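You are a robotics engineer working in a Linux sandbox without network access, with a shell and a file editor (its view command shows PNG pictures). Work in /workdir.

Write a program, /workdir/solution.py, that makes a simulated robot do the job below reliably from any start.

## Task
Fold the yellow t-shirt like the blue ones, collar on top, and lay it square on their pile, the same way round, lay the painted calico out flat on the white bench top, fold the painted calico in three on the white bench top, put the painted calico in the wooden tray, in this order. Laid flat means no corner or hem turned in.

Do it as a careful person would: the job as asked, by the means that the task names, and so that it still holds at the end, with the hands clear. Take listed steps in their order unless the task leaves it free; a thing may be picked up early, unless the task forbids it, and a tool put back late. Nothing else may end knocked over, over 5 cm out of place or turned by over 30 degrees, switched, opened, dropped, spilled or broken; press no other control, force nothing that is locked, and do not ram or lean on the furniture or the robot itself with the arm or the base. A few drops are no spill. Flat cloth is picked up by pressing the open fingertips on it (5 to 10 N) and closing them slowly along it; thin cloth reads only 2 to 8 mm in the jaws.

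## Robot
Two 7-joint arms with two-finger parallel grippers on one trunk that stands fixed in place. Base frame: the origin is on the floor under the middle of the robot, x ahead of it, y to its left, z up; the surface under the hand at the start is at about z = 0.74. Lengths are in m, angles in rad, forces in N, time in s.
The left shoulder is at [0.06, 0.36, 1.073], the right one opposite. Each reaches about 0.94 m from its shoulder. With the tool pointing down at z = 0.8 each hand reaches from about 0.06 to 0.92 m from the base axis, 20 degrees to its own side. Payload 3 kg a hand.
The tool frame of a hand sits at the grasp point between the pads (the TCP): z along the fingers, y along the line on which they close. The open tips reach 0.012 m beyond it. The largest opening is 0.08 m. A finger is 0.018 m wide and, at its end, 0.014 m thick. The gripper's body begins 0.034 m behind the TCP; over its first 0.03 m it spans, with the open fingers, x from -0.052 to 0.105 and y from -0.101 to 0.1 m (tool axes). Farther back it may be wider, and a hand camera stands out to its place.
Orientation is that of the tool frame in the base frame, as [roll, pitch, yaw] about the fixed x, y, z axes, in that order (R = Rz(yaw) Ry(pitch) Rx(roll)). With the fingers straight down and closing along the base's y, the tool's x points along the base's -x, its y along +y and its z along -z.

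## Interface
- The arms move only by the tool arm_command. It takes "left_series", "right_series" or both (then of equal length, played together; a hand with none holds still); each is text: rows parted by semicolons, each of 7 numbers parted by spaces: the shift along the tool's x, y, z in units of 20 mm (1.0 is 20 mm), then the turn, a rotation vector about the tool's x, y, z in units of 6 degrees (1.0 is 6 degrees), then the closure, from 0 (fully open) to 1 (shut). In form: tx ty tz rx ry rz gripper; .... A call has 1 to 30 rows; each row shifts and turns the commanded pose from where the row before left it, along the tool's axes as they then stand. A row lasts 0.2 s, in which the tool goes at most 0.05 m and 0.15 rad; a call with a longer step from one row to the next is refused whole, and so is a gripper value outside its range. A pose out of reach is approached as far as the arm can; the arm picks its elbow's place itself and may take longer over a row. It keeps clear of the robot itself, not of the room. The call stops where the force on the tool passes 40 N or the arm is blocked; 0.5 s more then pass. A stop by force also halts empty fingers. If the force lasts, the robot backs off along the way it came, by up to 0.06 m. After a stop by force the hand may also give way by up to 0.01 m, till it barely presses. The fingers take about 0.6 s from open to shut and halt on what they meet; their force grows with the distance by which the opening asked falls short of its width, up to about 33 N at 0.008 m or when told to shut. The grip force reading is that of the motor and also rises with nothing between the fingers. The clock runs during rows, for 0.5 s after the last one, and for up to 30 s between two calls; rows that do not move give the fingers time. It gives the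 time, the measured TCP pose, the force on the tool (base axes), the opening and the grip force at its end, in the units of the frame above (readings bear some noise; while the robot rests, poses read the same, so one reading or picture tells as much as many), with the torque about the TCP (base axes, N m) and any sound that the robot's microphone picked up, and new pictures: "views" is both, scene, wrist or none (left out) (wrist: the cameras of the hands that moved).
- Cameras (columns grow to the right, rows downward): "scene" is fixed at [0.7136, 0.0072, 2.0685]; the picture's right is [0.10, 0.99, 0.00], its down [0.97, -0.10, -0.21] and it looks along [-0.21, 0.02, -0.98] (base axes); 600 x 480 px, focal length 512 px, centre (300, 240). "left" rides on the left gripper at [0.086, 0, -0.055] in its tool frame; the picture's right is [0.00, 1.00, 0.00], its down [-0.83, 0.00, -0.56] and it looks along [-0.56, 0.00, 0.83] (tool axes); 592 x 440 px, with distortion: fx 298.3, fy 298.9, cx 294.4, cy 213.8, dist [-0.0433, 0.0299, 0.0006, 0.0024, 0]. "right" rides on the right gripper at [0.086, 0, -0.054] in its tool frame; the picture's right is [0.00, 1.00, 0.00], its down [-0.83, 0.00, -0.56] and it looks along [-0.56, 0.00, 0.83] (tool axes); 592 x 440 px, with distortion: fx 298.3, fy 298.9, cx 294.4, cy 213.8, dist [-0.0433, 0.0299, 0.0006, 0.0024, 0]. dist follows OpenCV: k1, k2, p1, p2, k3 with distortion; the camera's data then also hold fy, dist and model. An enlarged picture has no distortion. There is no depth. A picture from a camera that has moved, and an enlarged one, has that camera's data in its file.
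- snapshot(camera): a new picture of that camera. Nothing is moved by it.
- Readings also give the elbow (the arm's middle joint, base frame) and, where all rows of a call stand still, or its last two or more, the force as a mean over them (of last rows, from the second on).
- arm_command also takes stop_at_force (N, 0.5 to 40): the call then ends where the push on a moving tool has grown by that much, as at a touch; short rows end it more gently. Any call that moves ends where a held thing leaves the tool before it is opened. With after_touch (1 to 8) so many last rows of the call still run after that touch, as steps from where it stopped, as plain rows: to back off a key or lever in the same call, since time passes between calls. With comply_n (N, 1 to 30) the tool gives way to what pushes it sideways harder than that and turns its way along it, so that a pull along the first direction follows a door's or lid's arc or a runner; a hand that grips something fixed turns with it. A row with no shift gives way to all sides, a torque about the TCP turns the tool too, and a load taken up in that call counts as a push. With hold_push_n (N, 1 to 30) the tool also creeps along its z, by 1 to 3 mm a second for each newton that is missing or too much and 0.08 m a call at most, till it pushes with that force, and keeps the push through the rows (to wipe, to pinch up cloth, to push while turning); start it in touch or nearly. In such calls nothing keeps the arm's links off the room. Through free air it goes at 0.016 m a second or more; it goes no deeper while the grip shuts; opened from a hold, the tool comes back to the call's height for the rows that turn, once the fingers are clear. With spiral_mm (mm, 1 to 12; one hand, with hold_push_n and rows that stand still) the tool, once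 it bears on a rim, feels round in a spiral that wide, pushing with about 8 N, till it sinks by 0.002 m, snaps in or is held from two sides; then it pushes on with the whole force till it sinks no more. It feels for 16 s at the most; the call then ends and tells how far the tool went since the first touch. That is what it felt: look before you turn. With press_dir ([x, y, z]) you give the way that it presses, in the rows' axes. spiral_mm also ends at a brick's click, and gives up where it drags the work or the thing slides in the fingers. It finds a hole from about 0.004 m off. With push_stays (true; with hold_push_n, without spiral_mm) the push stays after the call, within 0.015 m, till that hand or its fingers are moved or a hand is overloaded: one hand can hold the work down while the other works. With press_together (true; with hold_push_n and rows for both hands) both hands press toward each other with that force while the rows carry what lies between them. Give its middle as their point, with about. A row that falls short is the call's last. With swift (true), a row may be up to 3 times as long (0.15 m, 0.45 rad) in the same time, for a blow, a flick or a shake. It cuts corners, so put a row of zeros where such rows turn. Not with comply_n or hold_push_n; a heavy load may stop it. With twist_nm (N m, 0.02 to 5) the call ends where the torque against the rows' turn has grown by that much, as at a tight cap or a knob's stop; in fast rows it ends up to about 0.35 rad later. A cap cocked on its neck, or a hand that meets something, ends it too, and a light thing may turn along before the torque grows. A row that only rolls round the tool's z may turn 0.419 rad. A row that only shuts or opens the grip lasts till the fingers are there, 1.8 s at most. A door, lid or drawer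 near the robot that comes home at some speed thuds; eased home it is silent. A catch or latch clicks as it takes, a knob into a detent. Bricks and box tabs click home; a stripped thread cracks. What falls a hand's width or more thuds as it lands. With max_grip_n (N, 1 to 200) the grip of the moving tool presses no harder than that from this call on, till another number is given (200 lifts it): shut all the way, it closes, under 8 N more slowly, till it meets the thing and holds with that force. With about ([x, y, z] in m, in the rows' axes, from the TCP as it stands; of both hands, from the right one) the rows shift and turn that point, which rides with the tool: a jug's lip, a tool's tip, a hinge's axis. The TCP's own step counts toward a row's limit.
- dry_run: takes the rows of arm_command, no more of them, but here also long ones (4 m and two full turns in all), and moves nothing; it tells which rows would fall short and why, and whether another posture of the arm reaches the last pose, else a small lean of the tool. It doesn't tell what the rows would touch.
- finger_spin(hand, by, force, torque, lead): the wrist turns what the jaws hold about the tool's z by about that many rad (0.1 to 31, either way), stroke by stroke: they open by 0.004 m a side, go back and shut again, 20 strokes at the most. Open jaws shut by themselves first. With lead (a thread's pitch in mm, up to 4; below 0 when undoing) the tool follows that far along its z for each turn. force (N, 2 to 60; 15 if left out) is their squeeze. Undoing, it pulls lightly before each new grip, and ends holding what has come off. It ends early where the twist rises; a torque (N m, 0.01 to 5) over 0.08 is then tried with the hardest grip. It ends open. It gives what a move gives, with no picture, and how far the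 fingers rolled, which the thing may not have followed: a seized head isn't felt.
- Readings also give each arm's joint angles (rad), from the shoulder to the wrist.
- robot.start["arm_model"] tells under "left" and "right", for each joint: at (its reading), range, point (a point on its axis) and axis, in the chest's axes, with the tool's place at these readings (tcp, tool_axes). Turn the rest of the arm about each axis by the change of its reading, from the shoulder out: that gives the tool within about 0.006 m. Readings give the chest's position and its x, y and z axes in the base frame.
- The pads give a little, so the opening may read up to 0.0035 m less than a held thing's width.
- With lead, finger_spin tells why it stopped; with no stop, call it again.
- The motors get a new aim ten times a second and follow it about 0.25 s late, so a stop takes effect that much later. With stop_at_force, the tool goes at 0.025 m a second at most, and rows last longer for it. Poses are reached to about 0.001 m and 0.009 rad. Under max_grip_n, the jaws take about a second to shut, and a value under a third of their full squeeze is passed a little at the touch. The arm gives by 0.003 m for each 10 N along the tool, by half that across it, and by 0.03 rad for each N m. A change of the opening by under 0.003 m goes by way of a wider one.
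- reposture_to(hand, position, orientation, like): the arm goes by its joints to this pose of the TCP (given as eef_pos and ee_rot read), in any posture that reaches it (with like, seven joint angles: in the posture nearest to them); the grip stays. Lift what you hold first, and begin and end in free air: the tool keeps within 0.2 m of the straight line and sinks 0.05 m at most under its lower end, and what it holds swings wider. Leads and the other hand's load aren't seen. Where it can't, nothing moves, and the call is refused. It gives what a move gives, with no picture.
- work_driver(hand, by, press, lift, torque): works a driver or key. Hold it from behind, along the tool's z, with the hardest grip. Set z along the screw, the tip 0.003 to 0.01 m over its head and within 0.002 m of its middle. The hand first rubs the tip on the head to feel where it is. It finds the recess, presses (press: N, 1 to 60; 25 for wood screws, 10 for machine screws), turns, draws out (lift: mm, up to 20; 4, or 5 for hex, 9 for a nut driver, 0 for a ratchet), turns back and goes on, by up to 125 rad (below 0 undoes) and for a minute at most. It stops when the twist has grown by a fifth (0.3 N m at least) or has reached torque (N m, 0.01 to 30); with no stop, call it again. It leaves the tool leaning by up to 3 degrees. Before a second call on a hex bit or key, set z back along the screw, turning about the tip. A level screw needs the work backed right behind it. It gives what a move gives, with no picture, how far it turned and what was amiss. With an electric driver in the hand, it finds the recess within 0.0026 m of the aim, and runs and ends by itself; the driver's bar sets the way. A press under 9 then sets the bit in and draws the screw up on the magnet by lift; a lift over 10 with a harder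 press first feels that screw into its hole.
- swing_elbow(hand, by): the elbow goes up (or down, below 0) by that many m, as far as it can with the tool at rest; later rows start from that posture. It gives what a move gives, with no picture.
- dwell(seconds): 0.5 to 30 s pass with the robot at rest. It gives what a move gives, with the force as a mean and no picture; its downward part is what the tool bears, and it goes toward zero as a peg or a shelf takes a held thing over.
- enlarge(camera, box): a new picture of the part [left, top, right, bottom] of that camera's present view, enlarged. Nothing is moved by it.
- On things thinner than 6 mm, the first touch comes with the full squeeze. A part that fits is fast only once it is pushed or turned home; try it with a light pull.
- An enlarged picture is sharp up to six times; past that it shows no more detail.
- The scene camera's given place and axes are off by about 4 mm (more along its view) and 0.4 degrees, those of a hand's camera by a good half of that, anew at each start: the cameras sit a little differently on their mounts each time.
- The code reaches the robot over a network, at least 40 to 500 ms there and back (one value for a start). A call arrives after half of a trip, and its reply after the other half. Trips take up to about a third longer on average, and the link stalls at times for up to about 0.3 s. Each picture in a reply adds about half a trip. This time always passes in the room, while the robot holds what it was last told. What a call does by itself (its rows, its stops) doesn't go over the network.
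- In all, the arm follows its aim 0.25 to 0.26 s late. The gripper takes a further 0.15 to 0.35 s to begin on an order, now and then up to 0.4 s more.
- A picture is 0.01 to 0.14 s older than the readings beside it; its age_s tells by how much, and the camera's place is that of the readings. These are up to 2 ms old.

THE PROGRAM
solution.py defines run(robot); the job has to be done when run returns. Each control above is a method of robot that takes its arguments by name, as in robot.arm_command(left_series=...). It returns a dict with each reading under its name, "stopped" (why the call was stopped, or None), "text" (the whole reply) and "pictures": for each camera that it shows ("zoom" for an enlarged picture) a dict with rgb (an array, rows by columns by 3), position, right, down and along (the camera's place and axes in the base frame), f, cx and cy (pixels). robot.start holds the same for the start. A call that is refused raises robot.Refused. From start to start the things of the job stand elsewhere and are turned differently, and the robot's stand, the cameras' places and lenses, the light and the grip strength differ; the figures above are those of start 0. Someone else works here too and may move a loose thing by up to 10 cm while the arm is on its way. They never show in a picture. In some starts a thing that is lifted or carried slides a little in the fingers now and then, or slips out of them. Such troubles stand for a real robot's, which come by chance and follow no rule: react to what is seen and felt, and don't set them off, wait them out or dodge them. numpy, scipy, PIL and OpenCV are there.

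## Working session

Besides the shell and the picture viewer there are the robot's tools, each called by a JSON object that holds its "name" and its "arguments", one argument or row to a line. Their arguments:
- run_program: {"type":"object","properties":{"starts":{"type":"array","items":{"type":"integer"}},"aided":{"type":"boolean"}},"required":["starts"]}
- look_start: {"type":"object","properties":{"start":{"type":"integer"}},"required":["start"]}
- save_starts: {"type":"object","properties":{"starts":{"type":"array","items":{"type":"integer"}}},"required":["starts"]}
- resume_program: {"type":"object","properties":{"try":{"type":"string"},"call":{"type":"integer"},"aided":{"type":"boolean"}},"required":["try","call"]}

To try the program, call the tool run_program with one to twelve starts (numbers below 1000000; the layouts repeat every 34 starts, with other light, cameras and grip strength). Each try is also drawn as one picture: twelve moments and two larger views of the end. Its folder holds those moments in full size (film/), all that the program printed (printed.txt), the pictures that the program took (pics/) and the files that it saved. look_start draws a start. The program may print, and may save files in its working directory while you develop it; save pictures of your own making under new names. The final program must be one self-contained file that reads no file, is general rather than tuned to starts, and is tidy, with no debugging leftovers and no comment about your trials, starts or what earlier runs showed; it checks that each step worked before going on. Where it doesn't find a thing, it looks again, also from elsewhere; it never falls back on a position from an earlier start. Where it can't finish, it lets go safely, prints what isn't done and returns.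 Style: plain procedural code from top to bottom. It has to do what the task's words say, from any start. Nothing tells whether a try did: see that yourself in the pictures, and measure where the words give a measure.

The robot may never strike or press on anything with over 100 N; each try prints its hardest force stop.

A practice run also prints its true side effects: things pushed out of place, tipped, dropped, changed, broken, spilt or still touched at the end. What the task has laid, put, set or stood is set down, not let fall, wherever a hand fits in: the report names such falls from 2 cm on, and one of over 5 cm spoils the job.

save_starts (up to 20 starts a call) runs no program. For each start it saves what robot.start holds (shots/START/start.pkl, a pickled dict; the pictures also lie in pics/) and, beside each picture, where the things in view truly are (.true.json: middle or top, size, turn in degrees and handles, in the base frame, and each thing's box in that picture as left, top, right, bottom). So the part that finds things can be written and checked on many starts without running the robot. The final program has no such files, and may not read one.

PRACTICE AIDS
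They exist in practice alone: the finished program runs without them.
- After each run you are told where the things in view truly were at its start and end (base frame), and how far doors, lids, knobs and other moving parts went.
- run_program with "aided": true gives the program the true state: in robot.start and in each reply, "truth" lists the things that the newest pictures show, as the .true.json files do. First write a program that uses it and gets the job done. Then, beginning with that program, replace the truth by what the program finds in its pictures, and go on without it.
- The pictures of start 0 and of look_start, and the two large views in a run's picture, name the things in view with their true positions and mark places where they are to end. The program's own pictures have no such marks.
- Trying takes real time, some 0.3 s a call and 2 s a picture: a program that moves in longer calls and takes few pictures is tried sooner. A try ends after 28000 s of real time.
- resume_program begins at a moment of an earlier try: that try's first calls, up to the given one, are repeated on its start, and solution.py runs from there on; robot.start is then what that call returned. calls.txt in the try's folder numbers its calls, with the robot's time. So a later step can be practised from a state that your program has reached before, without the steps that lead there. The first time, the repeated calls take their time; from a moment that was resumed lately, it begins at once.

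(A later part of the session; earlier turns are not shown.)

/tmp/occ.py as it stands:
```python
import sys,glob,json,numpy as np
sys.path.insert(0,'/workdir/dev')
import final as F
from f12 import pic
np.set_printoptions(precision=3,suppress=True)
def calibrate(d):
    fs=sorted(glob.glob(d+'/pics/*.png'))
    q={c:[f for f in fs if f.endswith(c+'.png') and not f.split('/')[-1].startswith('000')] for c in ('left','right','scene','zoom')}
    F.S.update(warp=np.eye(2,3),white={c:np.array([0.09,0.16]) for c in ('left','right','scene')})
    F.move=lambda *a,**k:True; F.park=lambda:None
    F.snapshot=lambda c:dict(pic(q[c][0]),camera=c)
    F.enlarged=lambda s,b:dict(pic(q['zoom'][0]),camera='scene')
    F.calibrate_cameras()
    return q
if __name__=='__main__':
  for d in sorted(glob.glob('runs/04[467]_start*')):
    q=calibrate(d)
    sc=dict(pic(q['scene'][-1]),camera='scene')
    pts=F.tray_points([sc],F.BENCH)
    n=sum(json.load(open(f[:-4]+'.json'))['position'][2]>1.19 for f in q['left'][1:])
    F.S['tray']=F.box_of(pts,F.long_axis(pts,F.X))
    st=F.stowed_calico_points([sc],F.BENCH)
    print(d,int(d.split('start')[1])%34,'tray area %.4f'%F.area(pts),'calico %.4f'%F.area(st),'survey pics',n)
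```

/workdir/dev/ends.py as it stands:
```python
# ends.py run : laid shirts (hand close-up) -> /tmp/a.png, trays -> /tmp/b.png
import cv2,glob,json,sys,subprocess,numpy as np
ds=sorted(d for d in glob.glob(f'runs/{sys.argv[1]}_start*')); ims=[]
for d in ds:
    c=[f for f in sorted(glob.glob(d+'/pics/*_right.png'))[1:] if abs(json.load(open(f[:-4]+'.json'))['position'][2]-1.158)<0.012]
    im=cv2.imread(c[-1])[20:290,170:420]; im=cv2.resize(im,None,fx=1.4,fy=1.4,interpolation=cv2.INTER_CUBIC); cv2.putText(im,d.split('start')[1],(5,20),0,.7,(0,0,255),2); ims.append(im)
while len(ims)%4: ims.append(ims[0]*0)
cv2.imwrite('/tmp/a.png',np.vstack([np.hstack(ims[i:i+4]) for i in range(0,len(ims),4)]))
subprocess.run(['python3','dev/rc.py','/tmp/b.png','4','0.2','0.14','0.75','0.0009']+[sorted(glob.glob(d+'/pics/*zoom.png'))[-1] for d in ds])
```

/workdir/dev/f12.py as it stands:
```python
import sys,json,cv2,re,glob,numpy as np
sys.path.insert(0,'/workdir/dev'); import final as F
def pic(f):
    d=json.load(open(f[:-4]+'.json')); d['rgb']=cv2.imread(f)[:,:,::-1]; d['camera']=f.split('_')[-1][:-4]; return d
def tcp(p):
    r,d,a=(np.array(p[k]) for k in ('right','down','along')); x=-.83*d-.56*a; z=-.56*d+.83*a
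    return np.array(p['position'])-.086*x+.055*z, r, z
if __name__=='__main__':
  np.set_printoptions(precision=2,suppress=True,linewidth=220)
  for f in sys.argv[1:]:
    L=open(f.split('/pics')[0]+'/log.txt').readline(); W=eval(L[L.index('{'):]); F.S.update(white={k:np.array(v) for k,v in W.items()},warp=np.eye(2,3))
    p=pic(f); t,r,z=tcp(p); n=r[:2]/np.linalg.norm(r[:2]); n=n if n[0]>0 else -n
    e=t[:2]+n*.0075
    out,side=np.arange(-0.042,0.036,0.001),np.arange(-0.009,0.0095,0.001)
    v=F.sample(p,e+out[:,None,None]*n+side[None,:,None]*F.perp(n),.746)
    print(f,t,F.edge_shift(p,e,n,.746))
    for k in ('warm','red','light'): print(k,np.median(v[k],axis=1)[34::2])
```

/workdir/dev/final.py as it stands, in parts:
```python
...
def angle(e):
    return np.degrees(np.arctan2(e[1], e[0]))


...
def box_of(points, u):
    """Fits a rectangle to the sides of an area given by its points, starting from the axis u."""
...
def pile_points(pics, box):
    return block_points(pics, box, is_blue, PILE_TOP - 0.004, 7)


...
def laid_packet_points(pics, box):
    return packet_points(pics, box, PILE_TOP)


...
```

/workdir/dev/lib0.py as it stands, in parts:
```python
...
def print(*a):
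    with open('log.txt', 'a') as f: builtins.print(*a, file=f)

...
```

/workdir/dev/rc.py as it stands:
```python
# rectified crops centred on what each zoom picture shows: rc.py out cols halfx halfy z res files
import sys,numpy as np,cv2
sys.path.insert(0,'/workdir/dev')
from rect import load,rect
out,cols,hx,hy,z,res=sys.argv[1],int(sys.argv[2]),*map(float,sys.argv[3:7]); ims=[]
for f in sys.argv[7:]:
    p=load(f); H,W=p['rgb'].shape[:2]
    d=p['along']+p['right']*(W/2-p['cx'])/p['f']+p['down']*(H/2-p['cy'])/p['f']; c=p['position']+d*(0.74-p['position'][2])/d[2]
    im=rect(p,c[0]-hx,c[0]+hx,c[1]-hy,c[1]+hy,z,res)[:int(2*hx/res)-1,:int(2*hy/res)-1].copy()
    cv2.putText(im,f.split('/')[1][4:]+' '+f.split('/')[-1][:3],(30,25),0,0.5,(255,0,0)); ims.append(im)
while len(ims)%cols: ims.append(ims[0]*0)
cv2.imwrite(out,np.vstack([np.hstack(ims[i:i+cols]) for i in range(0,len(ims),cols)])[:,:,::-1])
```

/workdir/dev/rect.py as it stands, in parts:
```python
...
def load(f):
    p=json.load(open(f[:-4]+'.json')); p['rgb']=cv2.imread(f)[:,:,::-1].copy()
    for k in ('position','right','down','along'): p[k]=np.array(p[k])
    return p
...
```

```bash
cd /workdir && cmp solution.py dev/final.py && cmp solution.py runs/048_start7070/solution.py && python3 dev/ends.py 048 && python3 dev/stages.py 048; cut -c1-80 runs/048_start7054/calls.txt | tail -60 | tr '\n' ';'
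```

```text
runs/048_start7038 126 [147, 159] 144_zoom.png 167_zoom.png
runs/048_start7039 117 [159, 171] 156_zoom.png 180_zoom.png
runs/048_start7040 119 [160, 171] 157_zoom.png 179_zoom.png
runs/048_start7042 128 [148, 160] 145_zoom.png 169_zoom.png
runs/048_start7044 130 [151, 163] 148_zoom.png 173_zoom.png
runs/048_start7051 125 [146, 158] 143_zoom.png 167_zoom.png
runs/048_start7054 127 [148, 166] 145_zoom.png 175_zoom.png
runs/048_start7057 122 [142, 154] 139_zoom.png 164_zoom.png
runs/048_start7063 119 [162, 174] 159_zoom.png 182_zoom.png
runs/048_start7068 121 [142, 154] 139_zoom.png 163_zoom.png
runs/048_start7070 122 [143, 155] 140_zoom.png 165_zoom.png
runs/048_start7078 139 [159, 171] 156_zoom.png 180_zoom.png
110 280.4 s snapshot;111 280.7 s enlarge;112 285.8 s arm_command;113 288.0 s arm_command;114 294.6 s arm_command;115 296.0 s arm_command;116 301.4 s arm_command;117 301.5 s snapshot;118 301.8 s enlarge;119 307.3 s arm_command;120 307.4 s snapshot;121 307.5 s snapshot;122 310.1 s arm_command;123 316.1 s arm_command;124 319.5 s arm_command;125 322.4 s arm_command;126 328.3 s arm_command;127 328.4 s snapshot;128 328.6 s enlarge;129 334.9 s arm_command;130 337.2 s arm_command;131 339.6 s arm_command;132 345.1 s arm_command;133 345.2 s snapshot;134 345.5 s enlarge;135 352.3 s arm_command;136 353.5 s arm_command;137 353.6 s snapshot;138 353.7 s snapshot;139 356.4 s arm_command;140 367.1 s arm_command;141 370.5 s arm_command;142 378.1 s arm_command;143 383.4 s arm_command;144 385.0 s reposture_to;145 385.1 s snapshot;146 385.4 s enlarge;147 385.5 s snapshot;148 385.6 s enlarge;149 385.8 s snapshot;150 386.0 s enlarge;151 386.2 s snapshot;152 390.7 s arm_command;153 390.7 s snapshot;154 393.3 s arm_command;155 396.1 s arm_command;156 398.3 s arm_command;157 398.3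 s snapshot;158 402.3 s arm_command;159 408.9 s arm_command;160 413.5 s arm_command;161 416.3 s arm_command;162 421.3 s arm_command;163 423.0 s reposture_to;164 423.1 s snapshot;165 423.5 s enlarge;166 423.7 s snapshot;167 423.9 s enlarge;168 424.0 s snapshot;169 424.1 s enlarge;
```

View /tmp/a.png

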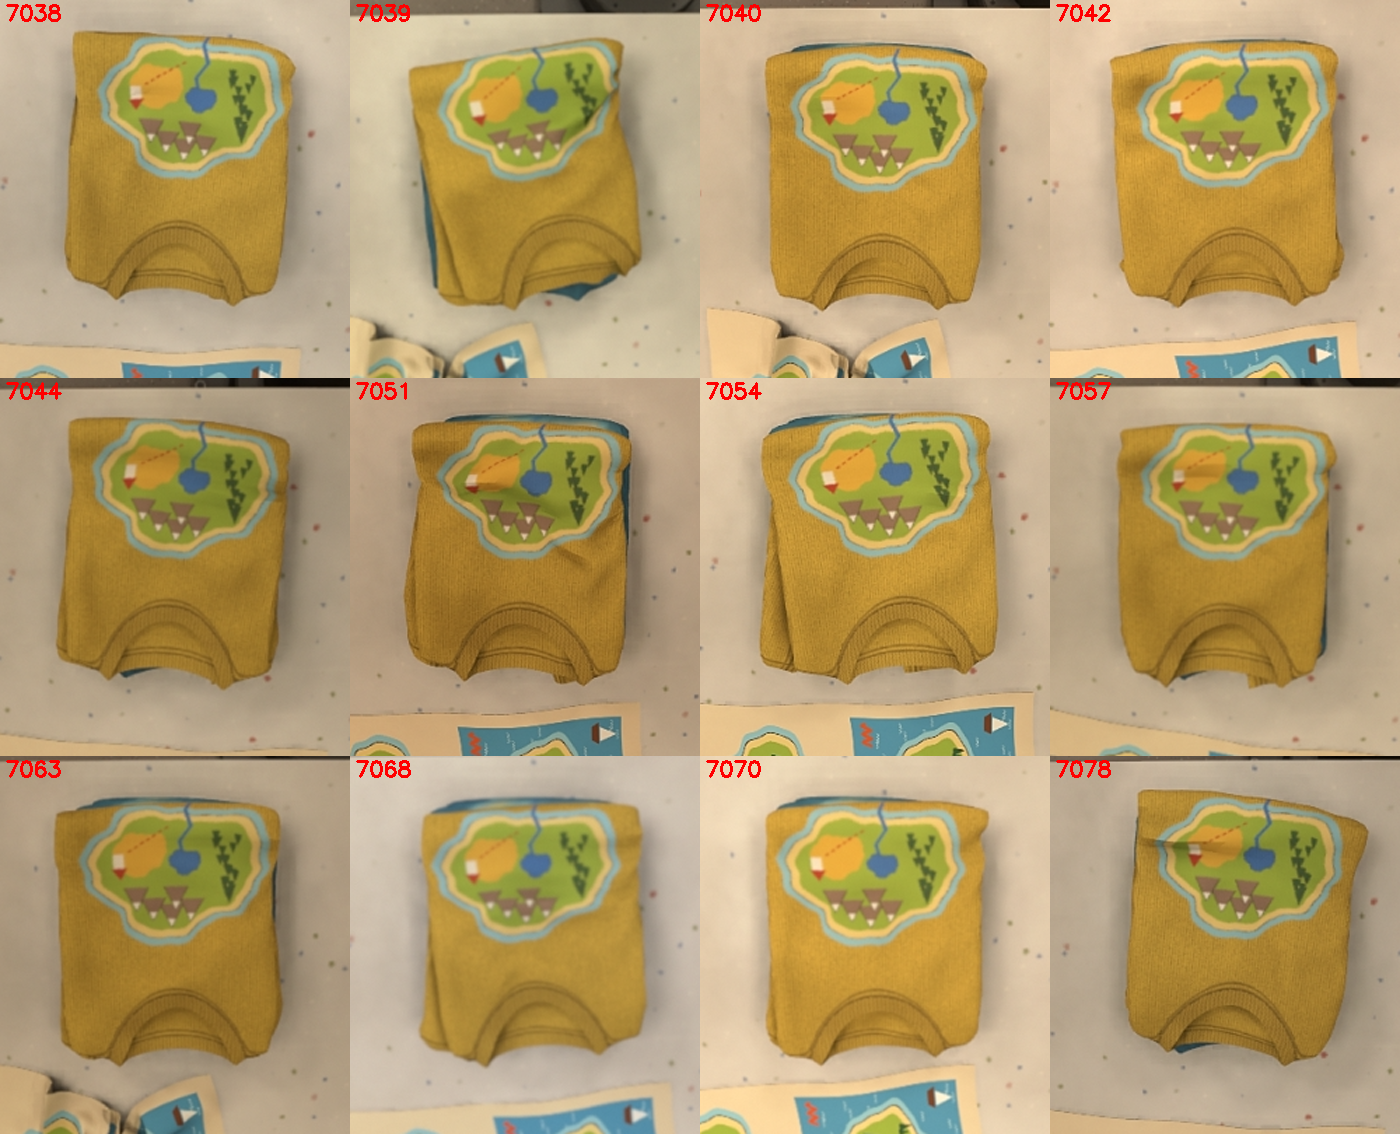

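View /tmp/b.png

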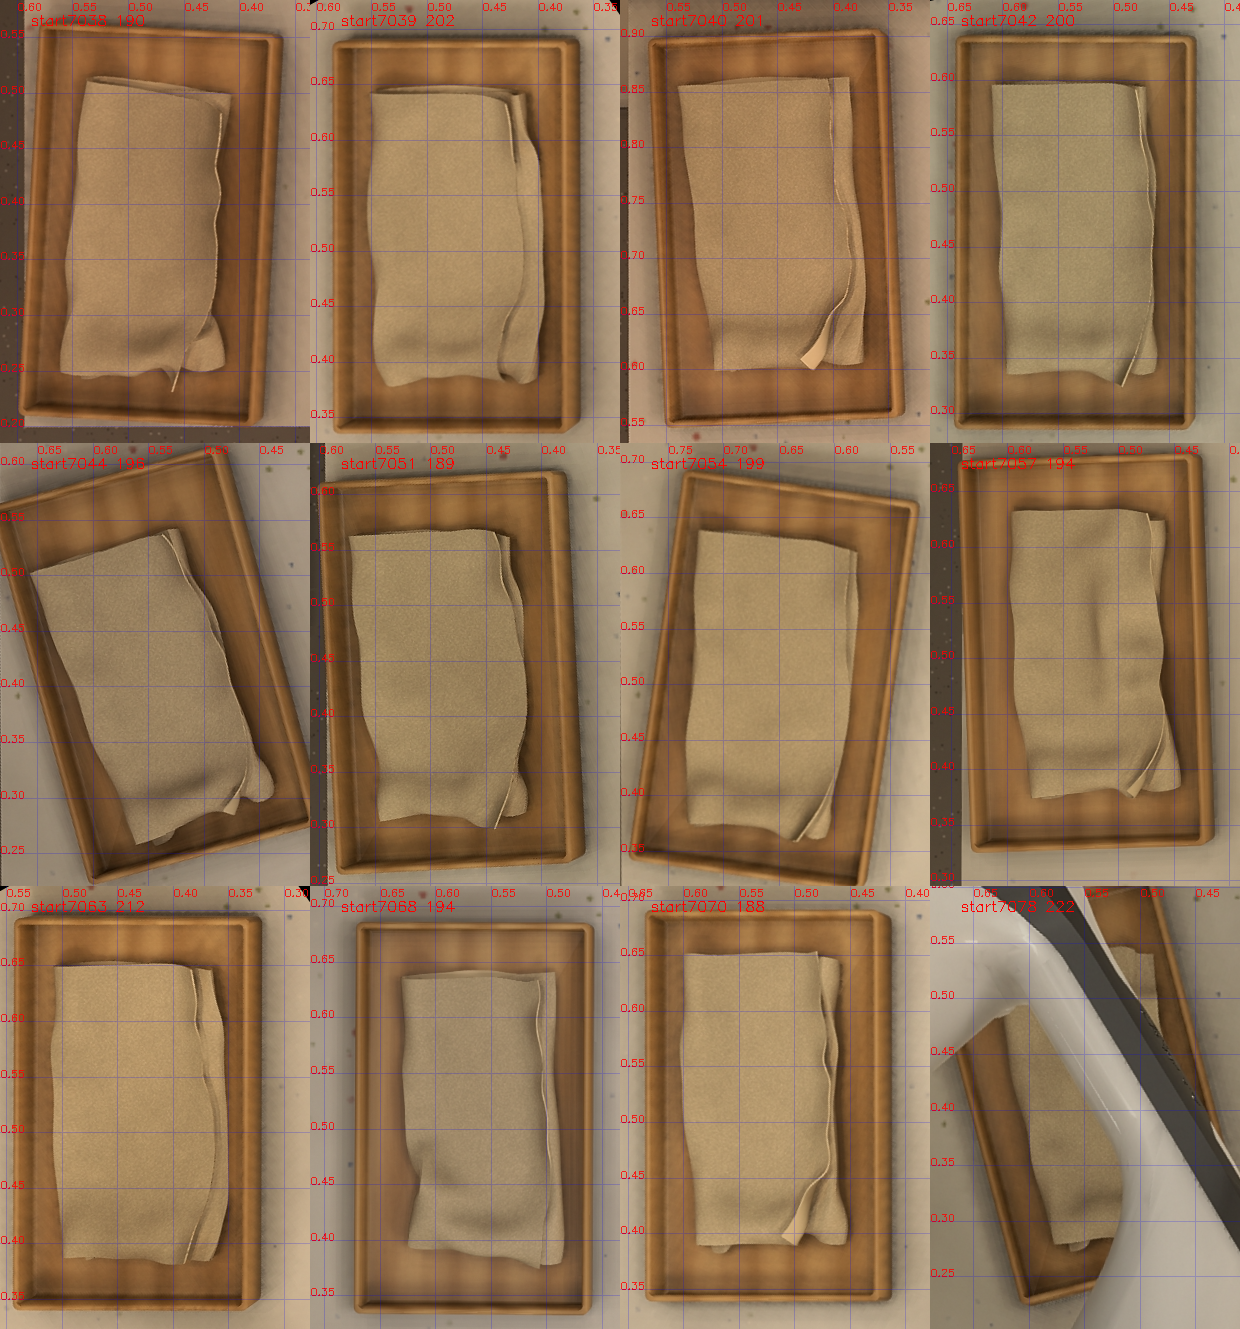

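View /tmp/c.png

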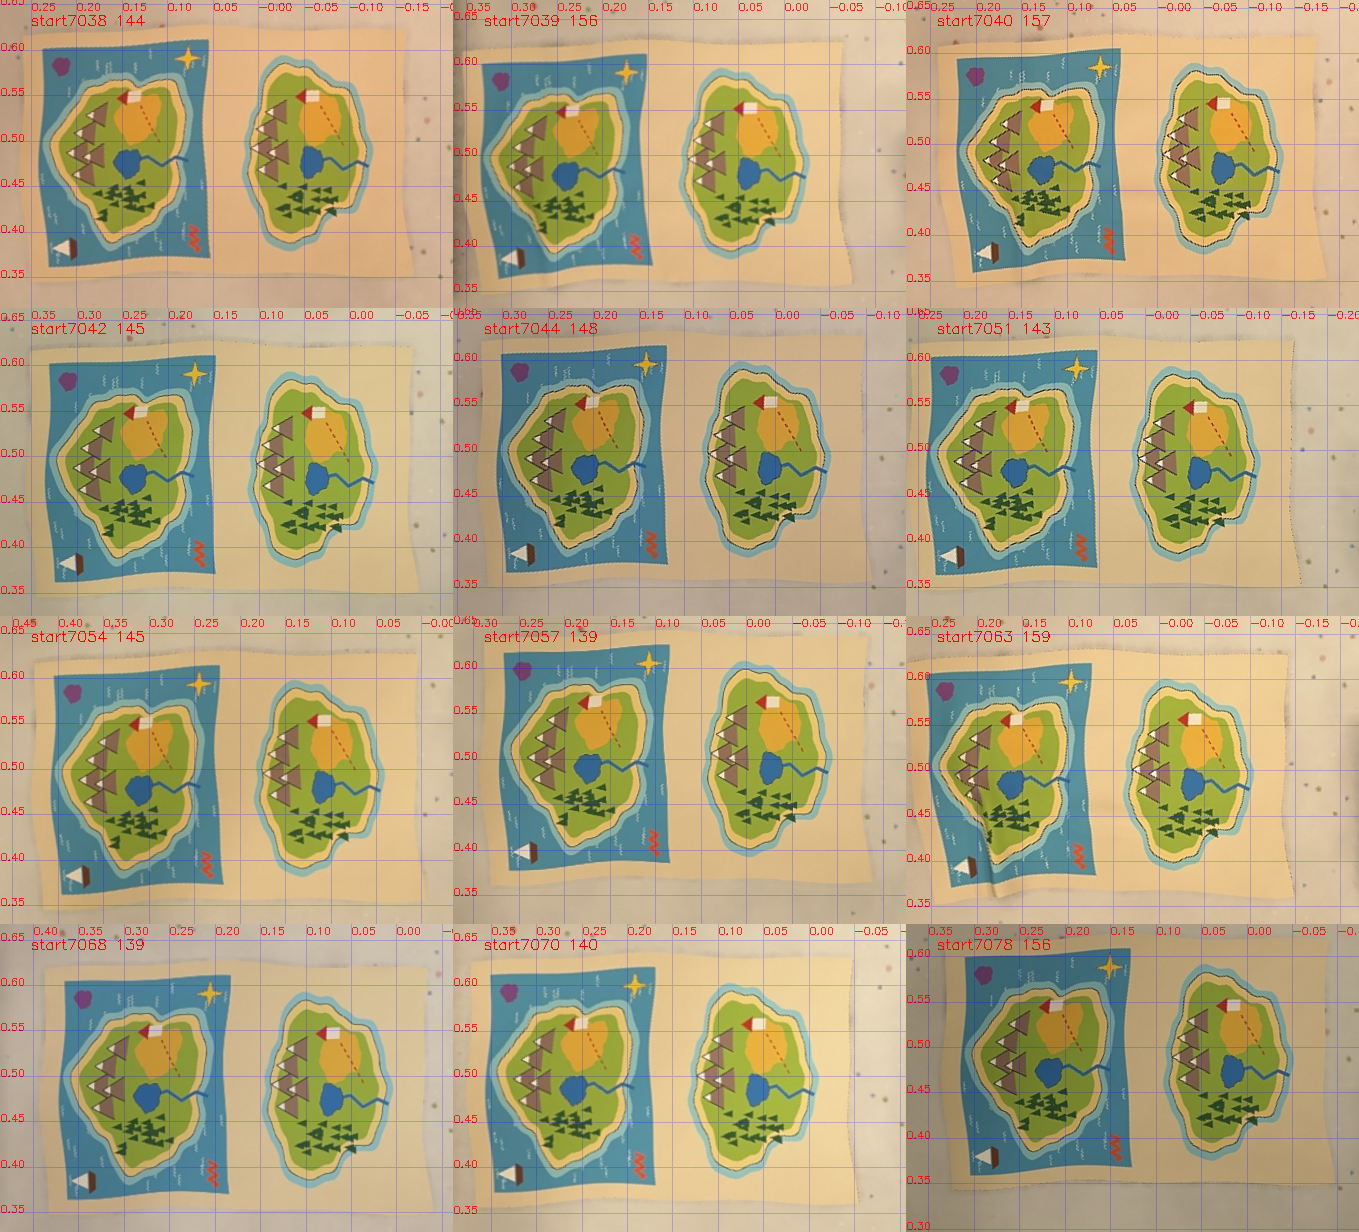

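View /tmp/d.png

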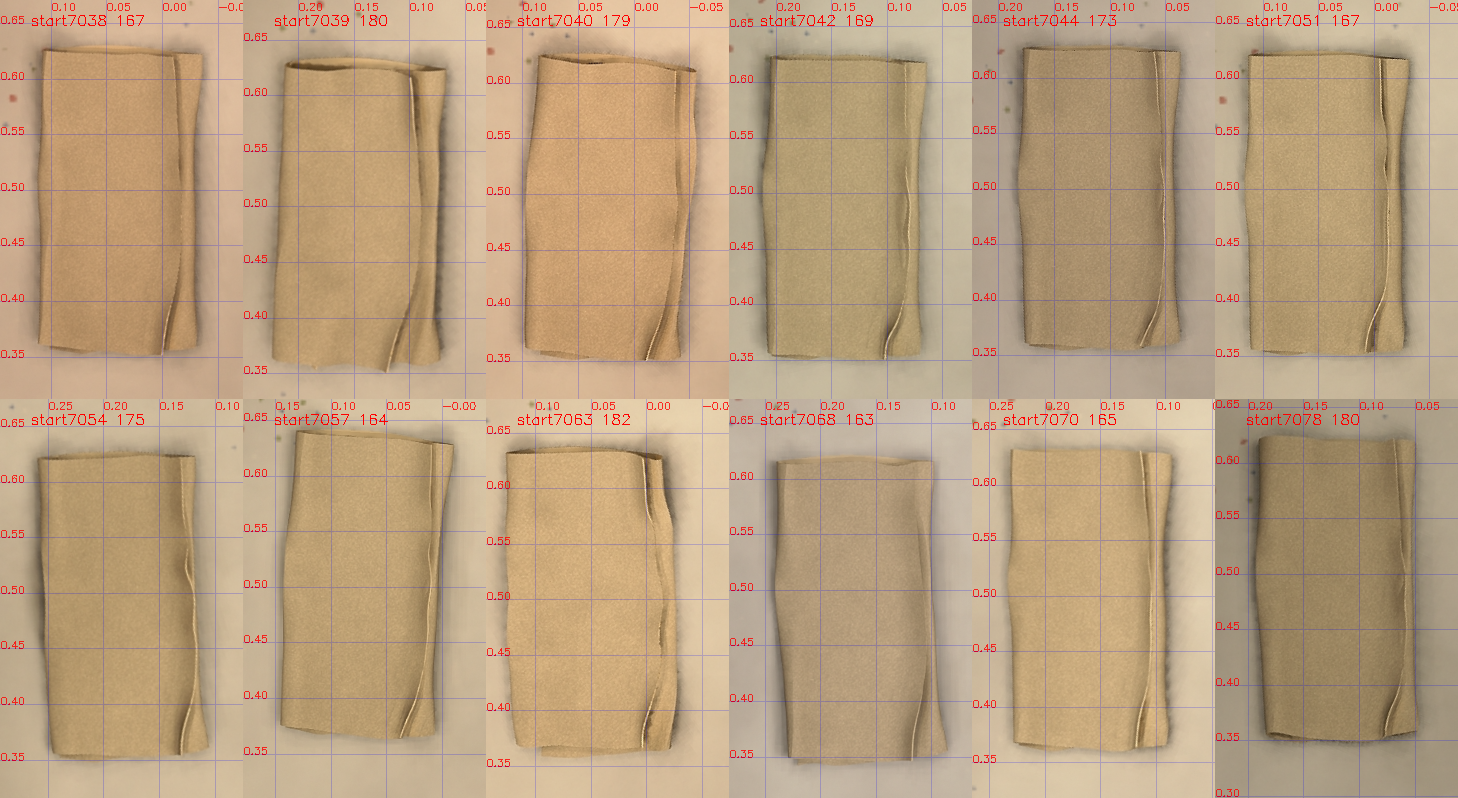

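```bash
cd /workdir && cat > /tmp/meas.py <<'E'
import sys,glob,json,numpy as np,cv2
sys.path.insert(0,'/tmp'); sys.path.insert(0,'/workdir/dev')
from occ import *
for d in sorted(glob.glob('runs/04[678]_start*')):
    q=calibrate(d)
    c=[f for f in q['right'][1:] if abs(json.load(open(f[:-4]+'.json'))['position'][2]-1.158)<0.012]
    pp=pic(c[-2]); m=np.array(pp['position'][:2]); box=(m[0]-.2,m[0]+.3,m[1]-.2,m[1]+.2)
    P=F.box_of(F.pile_points([pp],box),F.X); L=F.box_of(F.laid_packet_points([pic(c[-1])],box),F.X)
    print(d[5:],len(c),'offset mm',np.round((L['mid']-P['mid'])*1000),'turn %.1f'%(F.angle(L['u'])-F.angle(P['u'])),'size %.3f %.3f'%(L['length'],L['width']),'pile %.3f %.3f'%(P['length'],P['width']))
E
python3 /tmp/meas.py; cut -c1-60 runs/048_start7039/calls.txt | sed -n 50,112p | tr '\n' ';'; ls runs/048_start7078/pics/*left.png | tail -6; ls runs/048_start7039/pics/*.png | xargs -n1 basename | sed -n 15,55p | tr '\n' ' '
```

```text
046_start7005 3 offset mm [5. 2.] turn 0.3 size 0.213 0.190 pile 0.211 0.176
046_start7007 3 offset mm [5. 6.] turn -0.6 size 0.204 0.181 pile 0.209 0.173
046_start7009 3 offset mm [2. 0.] turn 0.6 size 0.220 0.190 pile 0.215 0.178
046_start7011 3 offset mm [8. 4.] turn -0.6 size 0.211 0.175 pile 0.208 0.172
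046_start7013 3 offset mm [6. 2.] turn 0.4 size 0.219 0.192 pile 0.213 0.177
046_start7015 3 offset mm [ 6. -4.] turn -2.4 size 0.218 0.178 pile 0.208 0.172
046_start7018 3 offset mm [ 2. -8.] turn 1.1 size 0.211 0.201 pile 0.211 0.176
046_start7021 3 offset mm [ 3. -5.] turn -0.7 size 0.219 0.192 pile 0.214 0.179
046_start7025 3 offset mm [-6.  0.] turn -0.9 size 0.215 0.192 pile 0.211 0.175
046_start7028 3 offset mm [6. 4.] turn -3.0 size 0.220 0.189 pile 0.209 0.174
046_start7033 3 offset mm [ 6. -0.] turn 2.8 size 0.217 0.195 pile 0.212 0.176
046_start7037 3 offset mm [ 9. -3.] turn -0.1 size 0.214 0.195 pile 0.210 0.175
047_start7006 3 offset mm [ 7. -4.] turn 0.5 size 0.221 0.197 pile 0.215 0.179
047_start7010 3 offset mm [ 9. -5.] turn -3.6 size 0.218 0.196 pile 0.212 0.176
047_start7012 3 offset mm [12.  1.] turn 0.2 size 0.224 0.189 pile 0.213 0.178
047_start7014 3 offset mm [10. -7.] turn -3.1 size 0.217 0.188 pile 0.212 0.176
047_start7016 3 offset mm [ 3. -4.] turn -1.4 size 0.219 0.195 pile 0.213 0.177
047_start7020 3 offset mm [14. -2.] turn -0.8 size 0.219 0.185 pile 0.209 0.174
047_start7022 3 offset mm [ 3. -2.] turn -3.1 size 0.220 0.191 pile 0.212 0.176
047_start7027 3 offset mm [0. 3.] turn -1.7 size 0.221 0.192 pile 0.211 0.176
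047_start7029 3 offset mm [ 2. -1.] turn 0.2 size 0.212 0.181 pile 0.210 0.173
047_start7030 3 offset mm [ 7. -9.] turn 1.5 size 0.218 0.184 pile 0.209 0.174
047_start7034 3 offset mm [10.  0.] turn -1.3 size 0.217 0.184 pile 0.210 0.175
047_start7035 3 offset mm [ 0. -0.] turn 1.8 size 0.220 0.183 pile 0.213 0.177
048_start7038 3 offset mm [ 4. -0.] turn -0.3 size 0.222 0.189 pile 0.211 0.175
048_start7039 3 offset mm [-6.  7.] turn 5.0 size 0.210 0.184 pile 0.211 0.175
048_start7040 3 offset mm [7. 0.] turn -0.4 size 0.220 0.185 pile 0.212 0.176
048_start7042 3 offset mm [ 5. -1.] turn -1.2 size 0.221 0.194 pile 0.213 0.178
048_start7044 3 offset mm [-4. -5.] turn -1.9 size 0.222 0.193 pile 0.213 0.176
048_start7051 3 offset mm [  7. -10.] turn -1.3 size 0.217 0.190 pile 0.213 0.177
048_start7054 3 offset mm [4. 4.] turn -1.2 size 0.221 0.204 pile 0.214 0.178
048_start7057 3 offset mm [ 1. -5.] turn -1.4 size 0.221 0.181 pile 0.211 0.175
048_start7063 3 offset mm [ 7. -3.] turn 1.1 size 0.218 0.193 pile 0.212 0.176
048_start7068 3 offset mm [7. 2.] turn -0.3 size 0.216 0.196 pile 0.209 0.175
048_start7070 3 offset mm [7. 2.] turn 1.3 size 0.216 0.188 pile 0.210 0.174
048_start7078 3 offset mm [-2.  6.] turn -4.2 size 0.218 0.190 pile 0.212 0.176
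50 131.2 s arm_command;51 135.6 s arm_command;52 141.2 s arm_command;53 143.1 s reposture_to;54 143.6 s snapshot;55 144.5 s enlarge;56 149.9 s arm_command;57 150.4 s snapshot;58 151.1 s snapshot;59 154.2 s arm_command;60 158.6 s arm_command;61 163.3 s arm_command;62 166.6 s arm_command;63 172.2 s arm_command;64 172.7 s snapshot;65 173.6 s enlarge;66 179.6 s arm_command;67 182.1 s arm_command;68 189.2 s arm_command;69 194.8 s arm_command;70 201.2 s arm_command;71 203.6 s reposture_to;72 204.0 s snapshot;73 205.0 s enlarge;74 205.7 s snapshot;75 206.8 s enlarge;76 210.3 s arm_command;77 210.8 s snapshot;78 215.4 s arm_command;79 221.2 s arm_command;80 221.8 s snapshot;81 222.5 s snapshot;82 225.6 s arm_command;83 231.1 s arm_command;84 231.6 s snapshot;85 236.4 s arm_command;86 243.7 s arm_command;87 248.4 s arm_command;88 252.0 s arm_command;89 257.8 s arm_command;90 263.4 s reposture_to;91 263.9 s snapshot;92 264.8 s enlarge;93 268.3 s arm_command;94 268.8 s snapshot;95 273.2 s arm_command;96 273.7 s snapshot;97 274.6 s enlarge;98 279.4 s arm_command;99 281.9 s arm_command;100 288.9 s arm_command;101 290.1 s arm_command;102 296.1 s arm_command;103 296.6 s snapshot;104 297.4 s enlarge;105 302.9 s arm_command;106 305.4 s arm_command;107 312.2 s arm_command;108 317.5 s arm_command;109 318.0 s snapshot;110 318.9 s enlarge;111 324.2 s arm_command;112 326.8 s arm_command;runs/048_start7078/pics/200_left.png
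runs/048_start7078/pics/203_left.png
runs/048_start7078/pics/206_left.png
runs/048_start7078/pics/212_left.png
runs/048_start7078/pics/215_left.png
runs/048_start7078/pics/218_left.png
022_right.png 023_left.png 032_scene.png 033_zoom.png 042_scene.png 043_zoom.png 046_right.png 047_left.png 055_scene.png 056_zoom.png 057_scene.png 058_zoom.png 059_scene.png 060_zoom.png 069_scene.png 070_zoom.png 072_left.png 073_right.png 082_scene.png 083_zoom.png 092_scene.png 093_zoom.png 094_scene.png 095_zoom.png 097_right.png 101_left.png 102_right.png 105_scene.png 114_scene.png 115_zoom.png 117_right.png 119_scene.png 120_zoom.png 127_scene.png 128_zoom.png 134_scene.png 135_zoom.png 141_scene.png 142_zoom.png 149_scene.png 150_zoom.png 
```

View /workdir/runs/048_start7039/film.png

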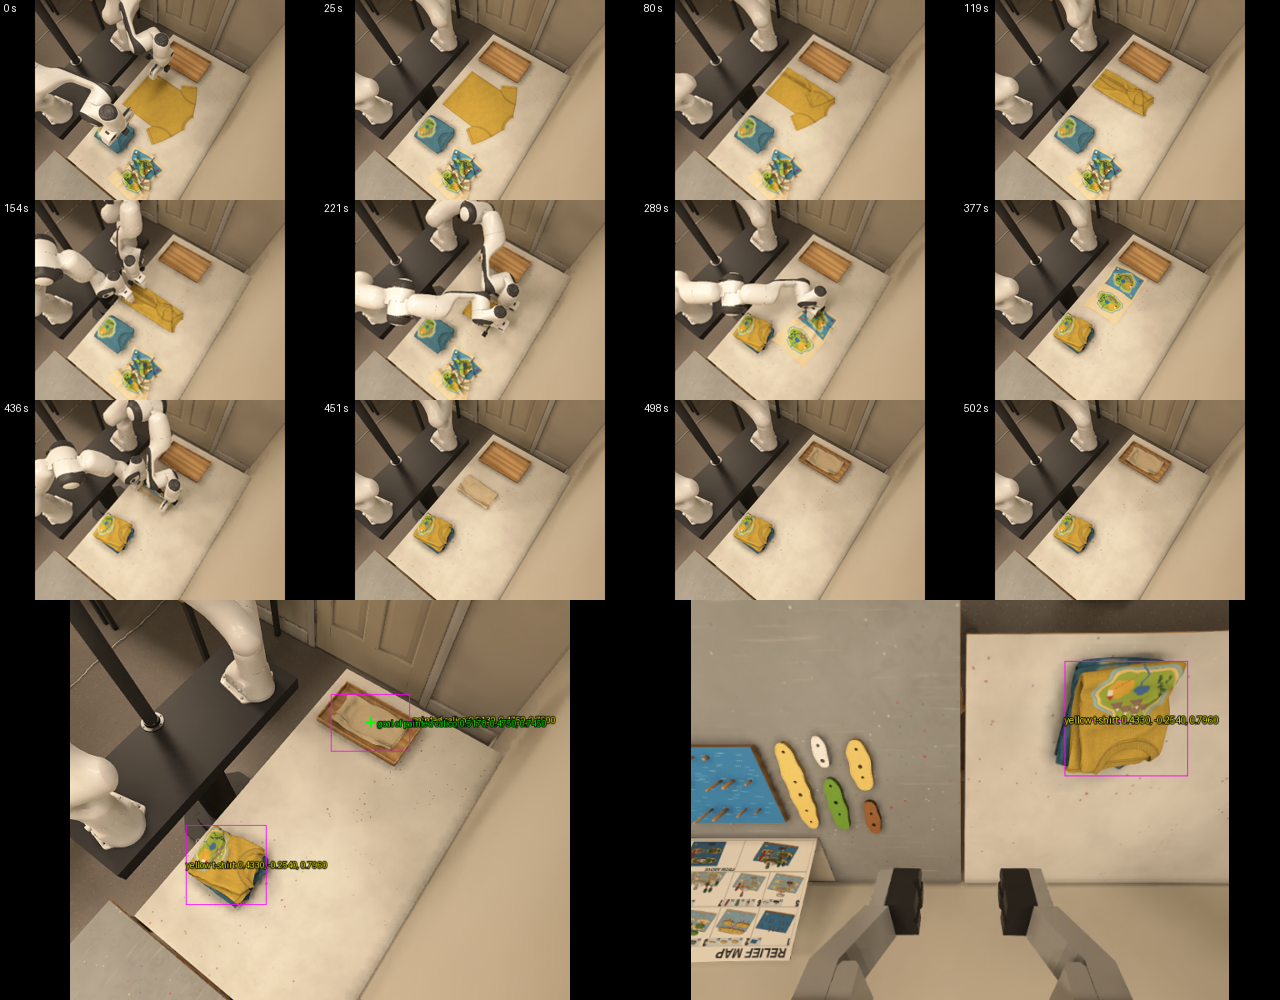

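View /workdir/runs/048_start7078/pics/212_left.png

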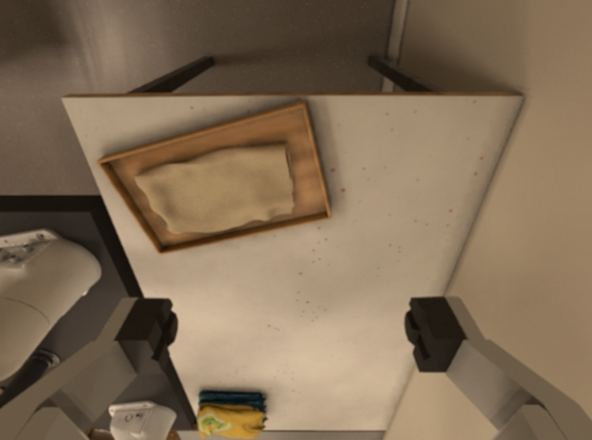

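```bash
cd /workdir && cmp solution.py runs/048_start7078/solution.py && echo "solution.py is the tested file"; grep -nE "^(import|from) " solution.py; grep -ncE "open\(|log\.txt|imwrite|pickle|truth" solution.py; grep -n "print(" solution.py; awk 'length>120' solution.py | wc -l
```

```text
solution.py is the tested file
6:from contextlib import suppress
8:import cv2
9:import numpy as np
10:from scipy.ndimage import distance_transform_edt, map_coordinates
11:from scipy.optimize import least_squares
12:from scipy.spatial.transform import Rotation
0
1060:        print('Done.')
1062:        print(f'Not done: {steps[0]} ({trouble})', *steps[1:], sep='; ')
0
```

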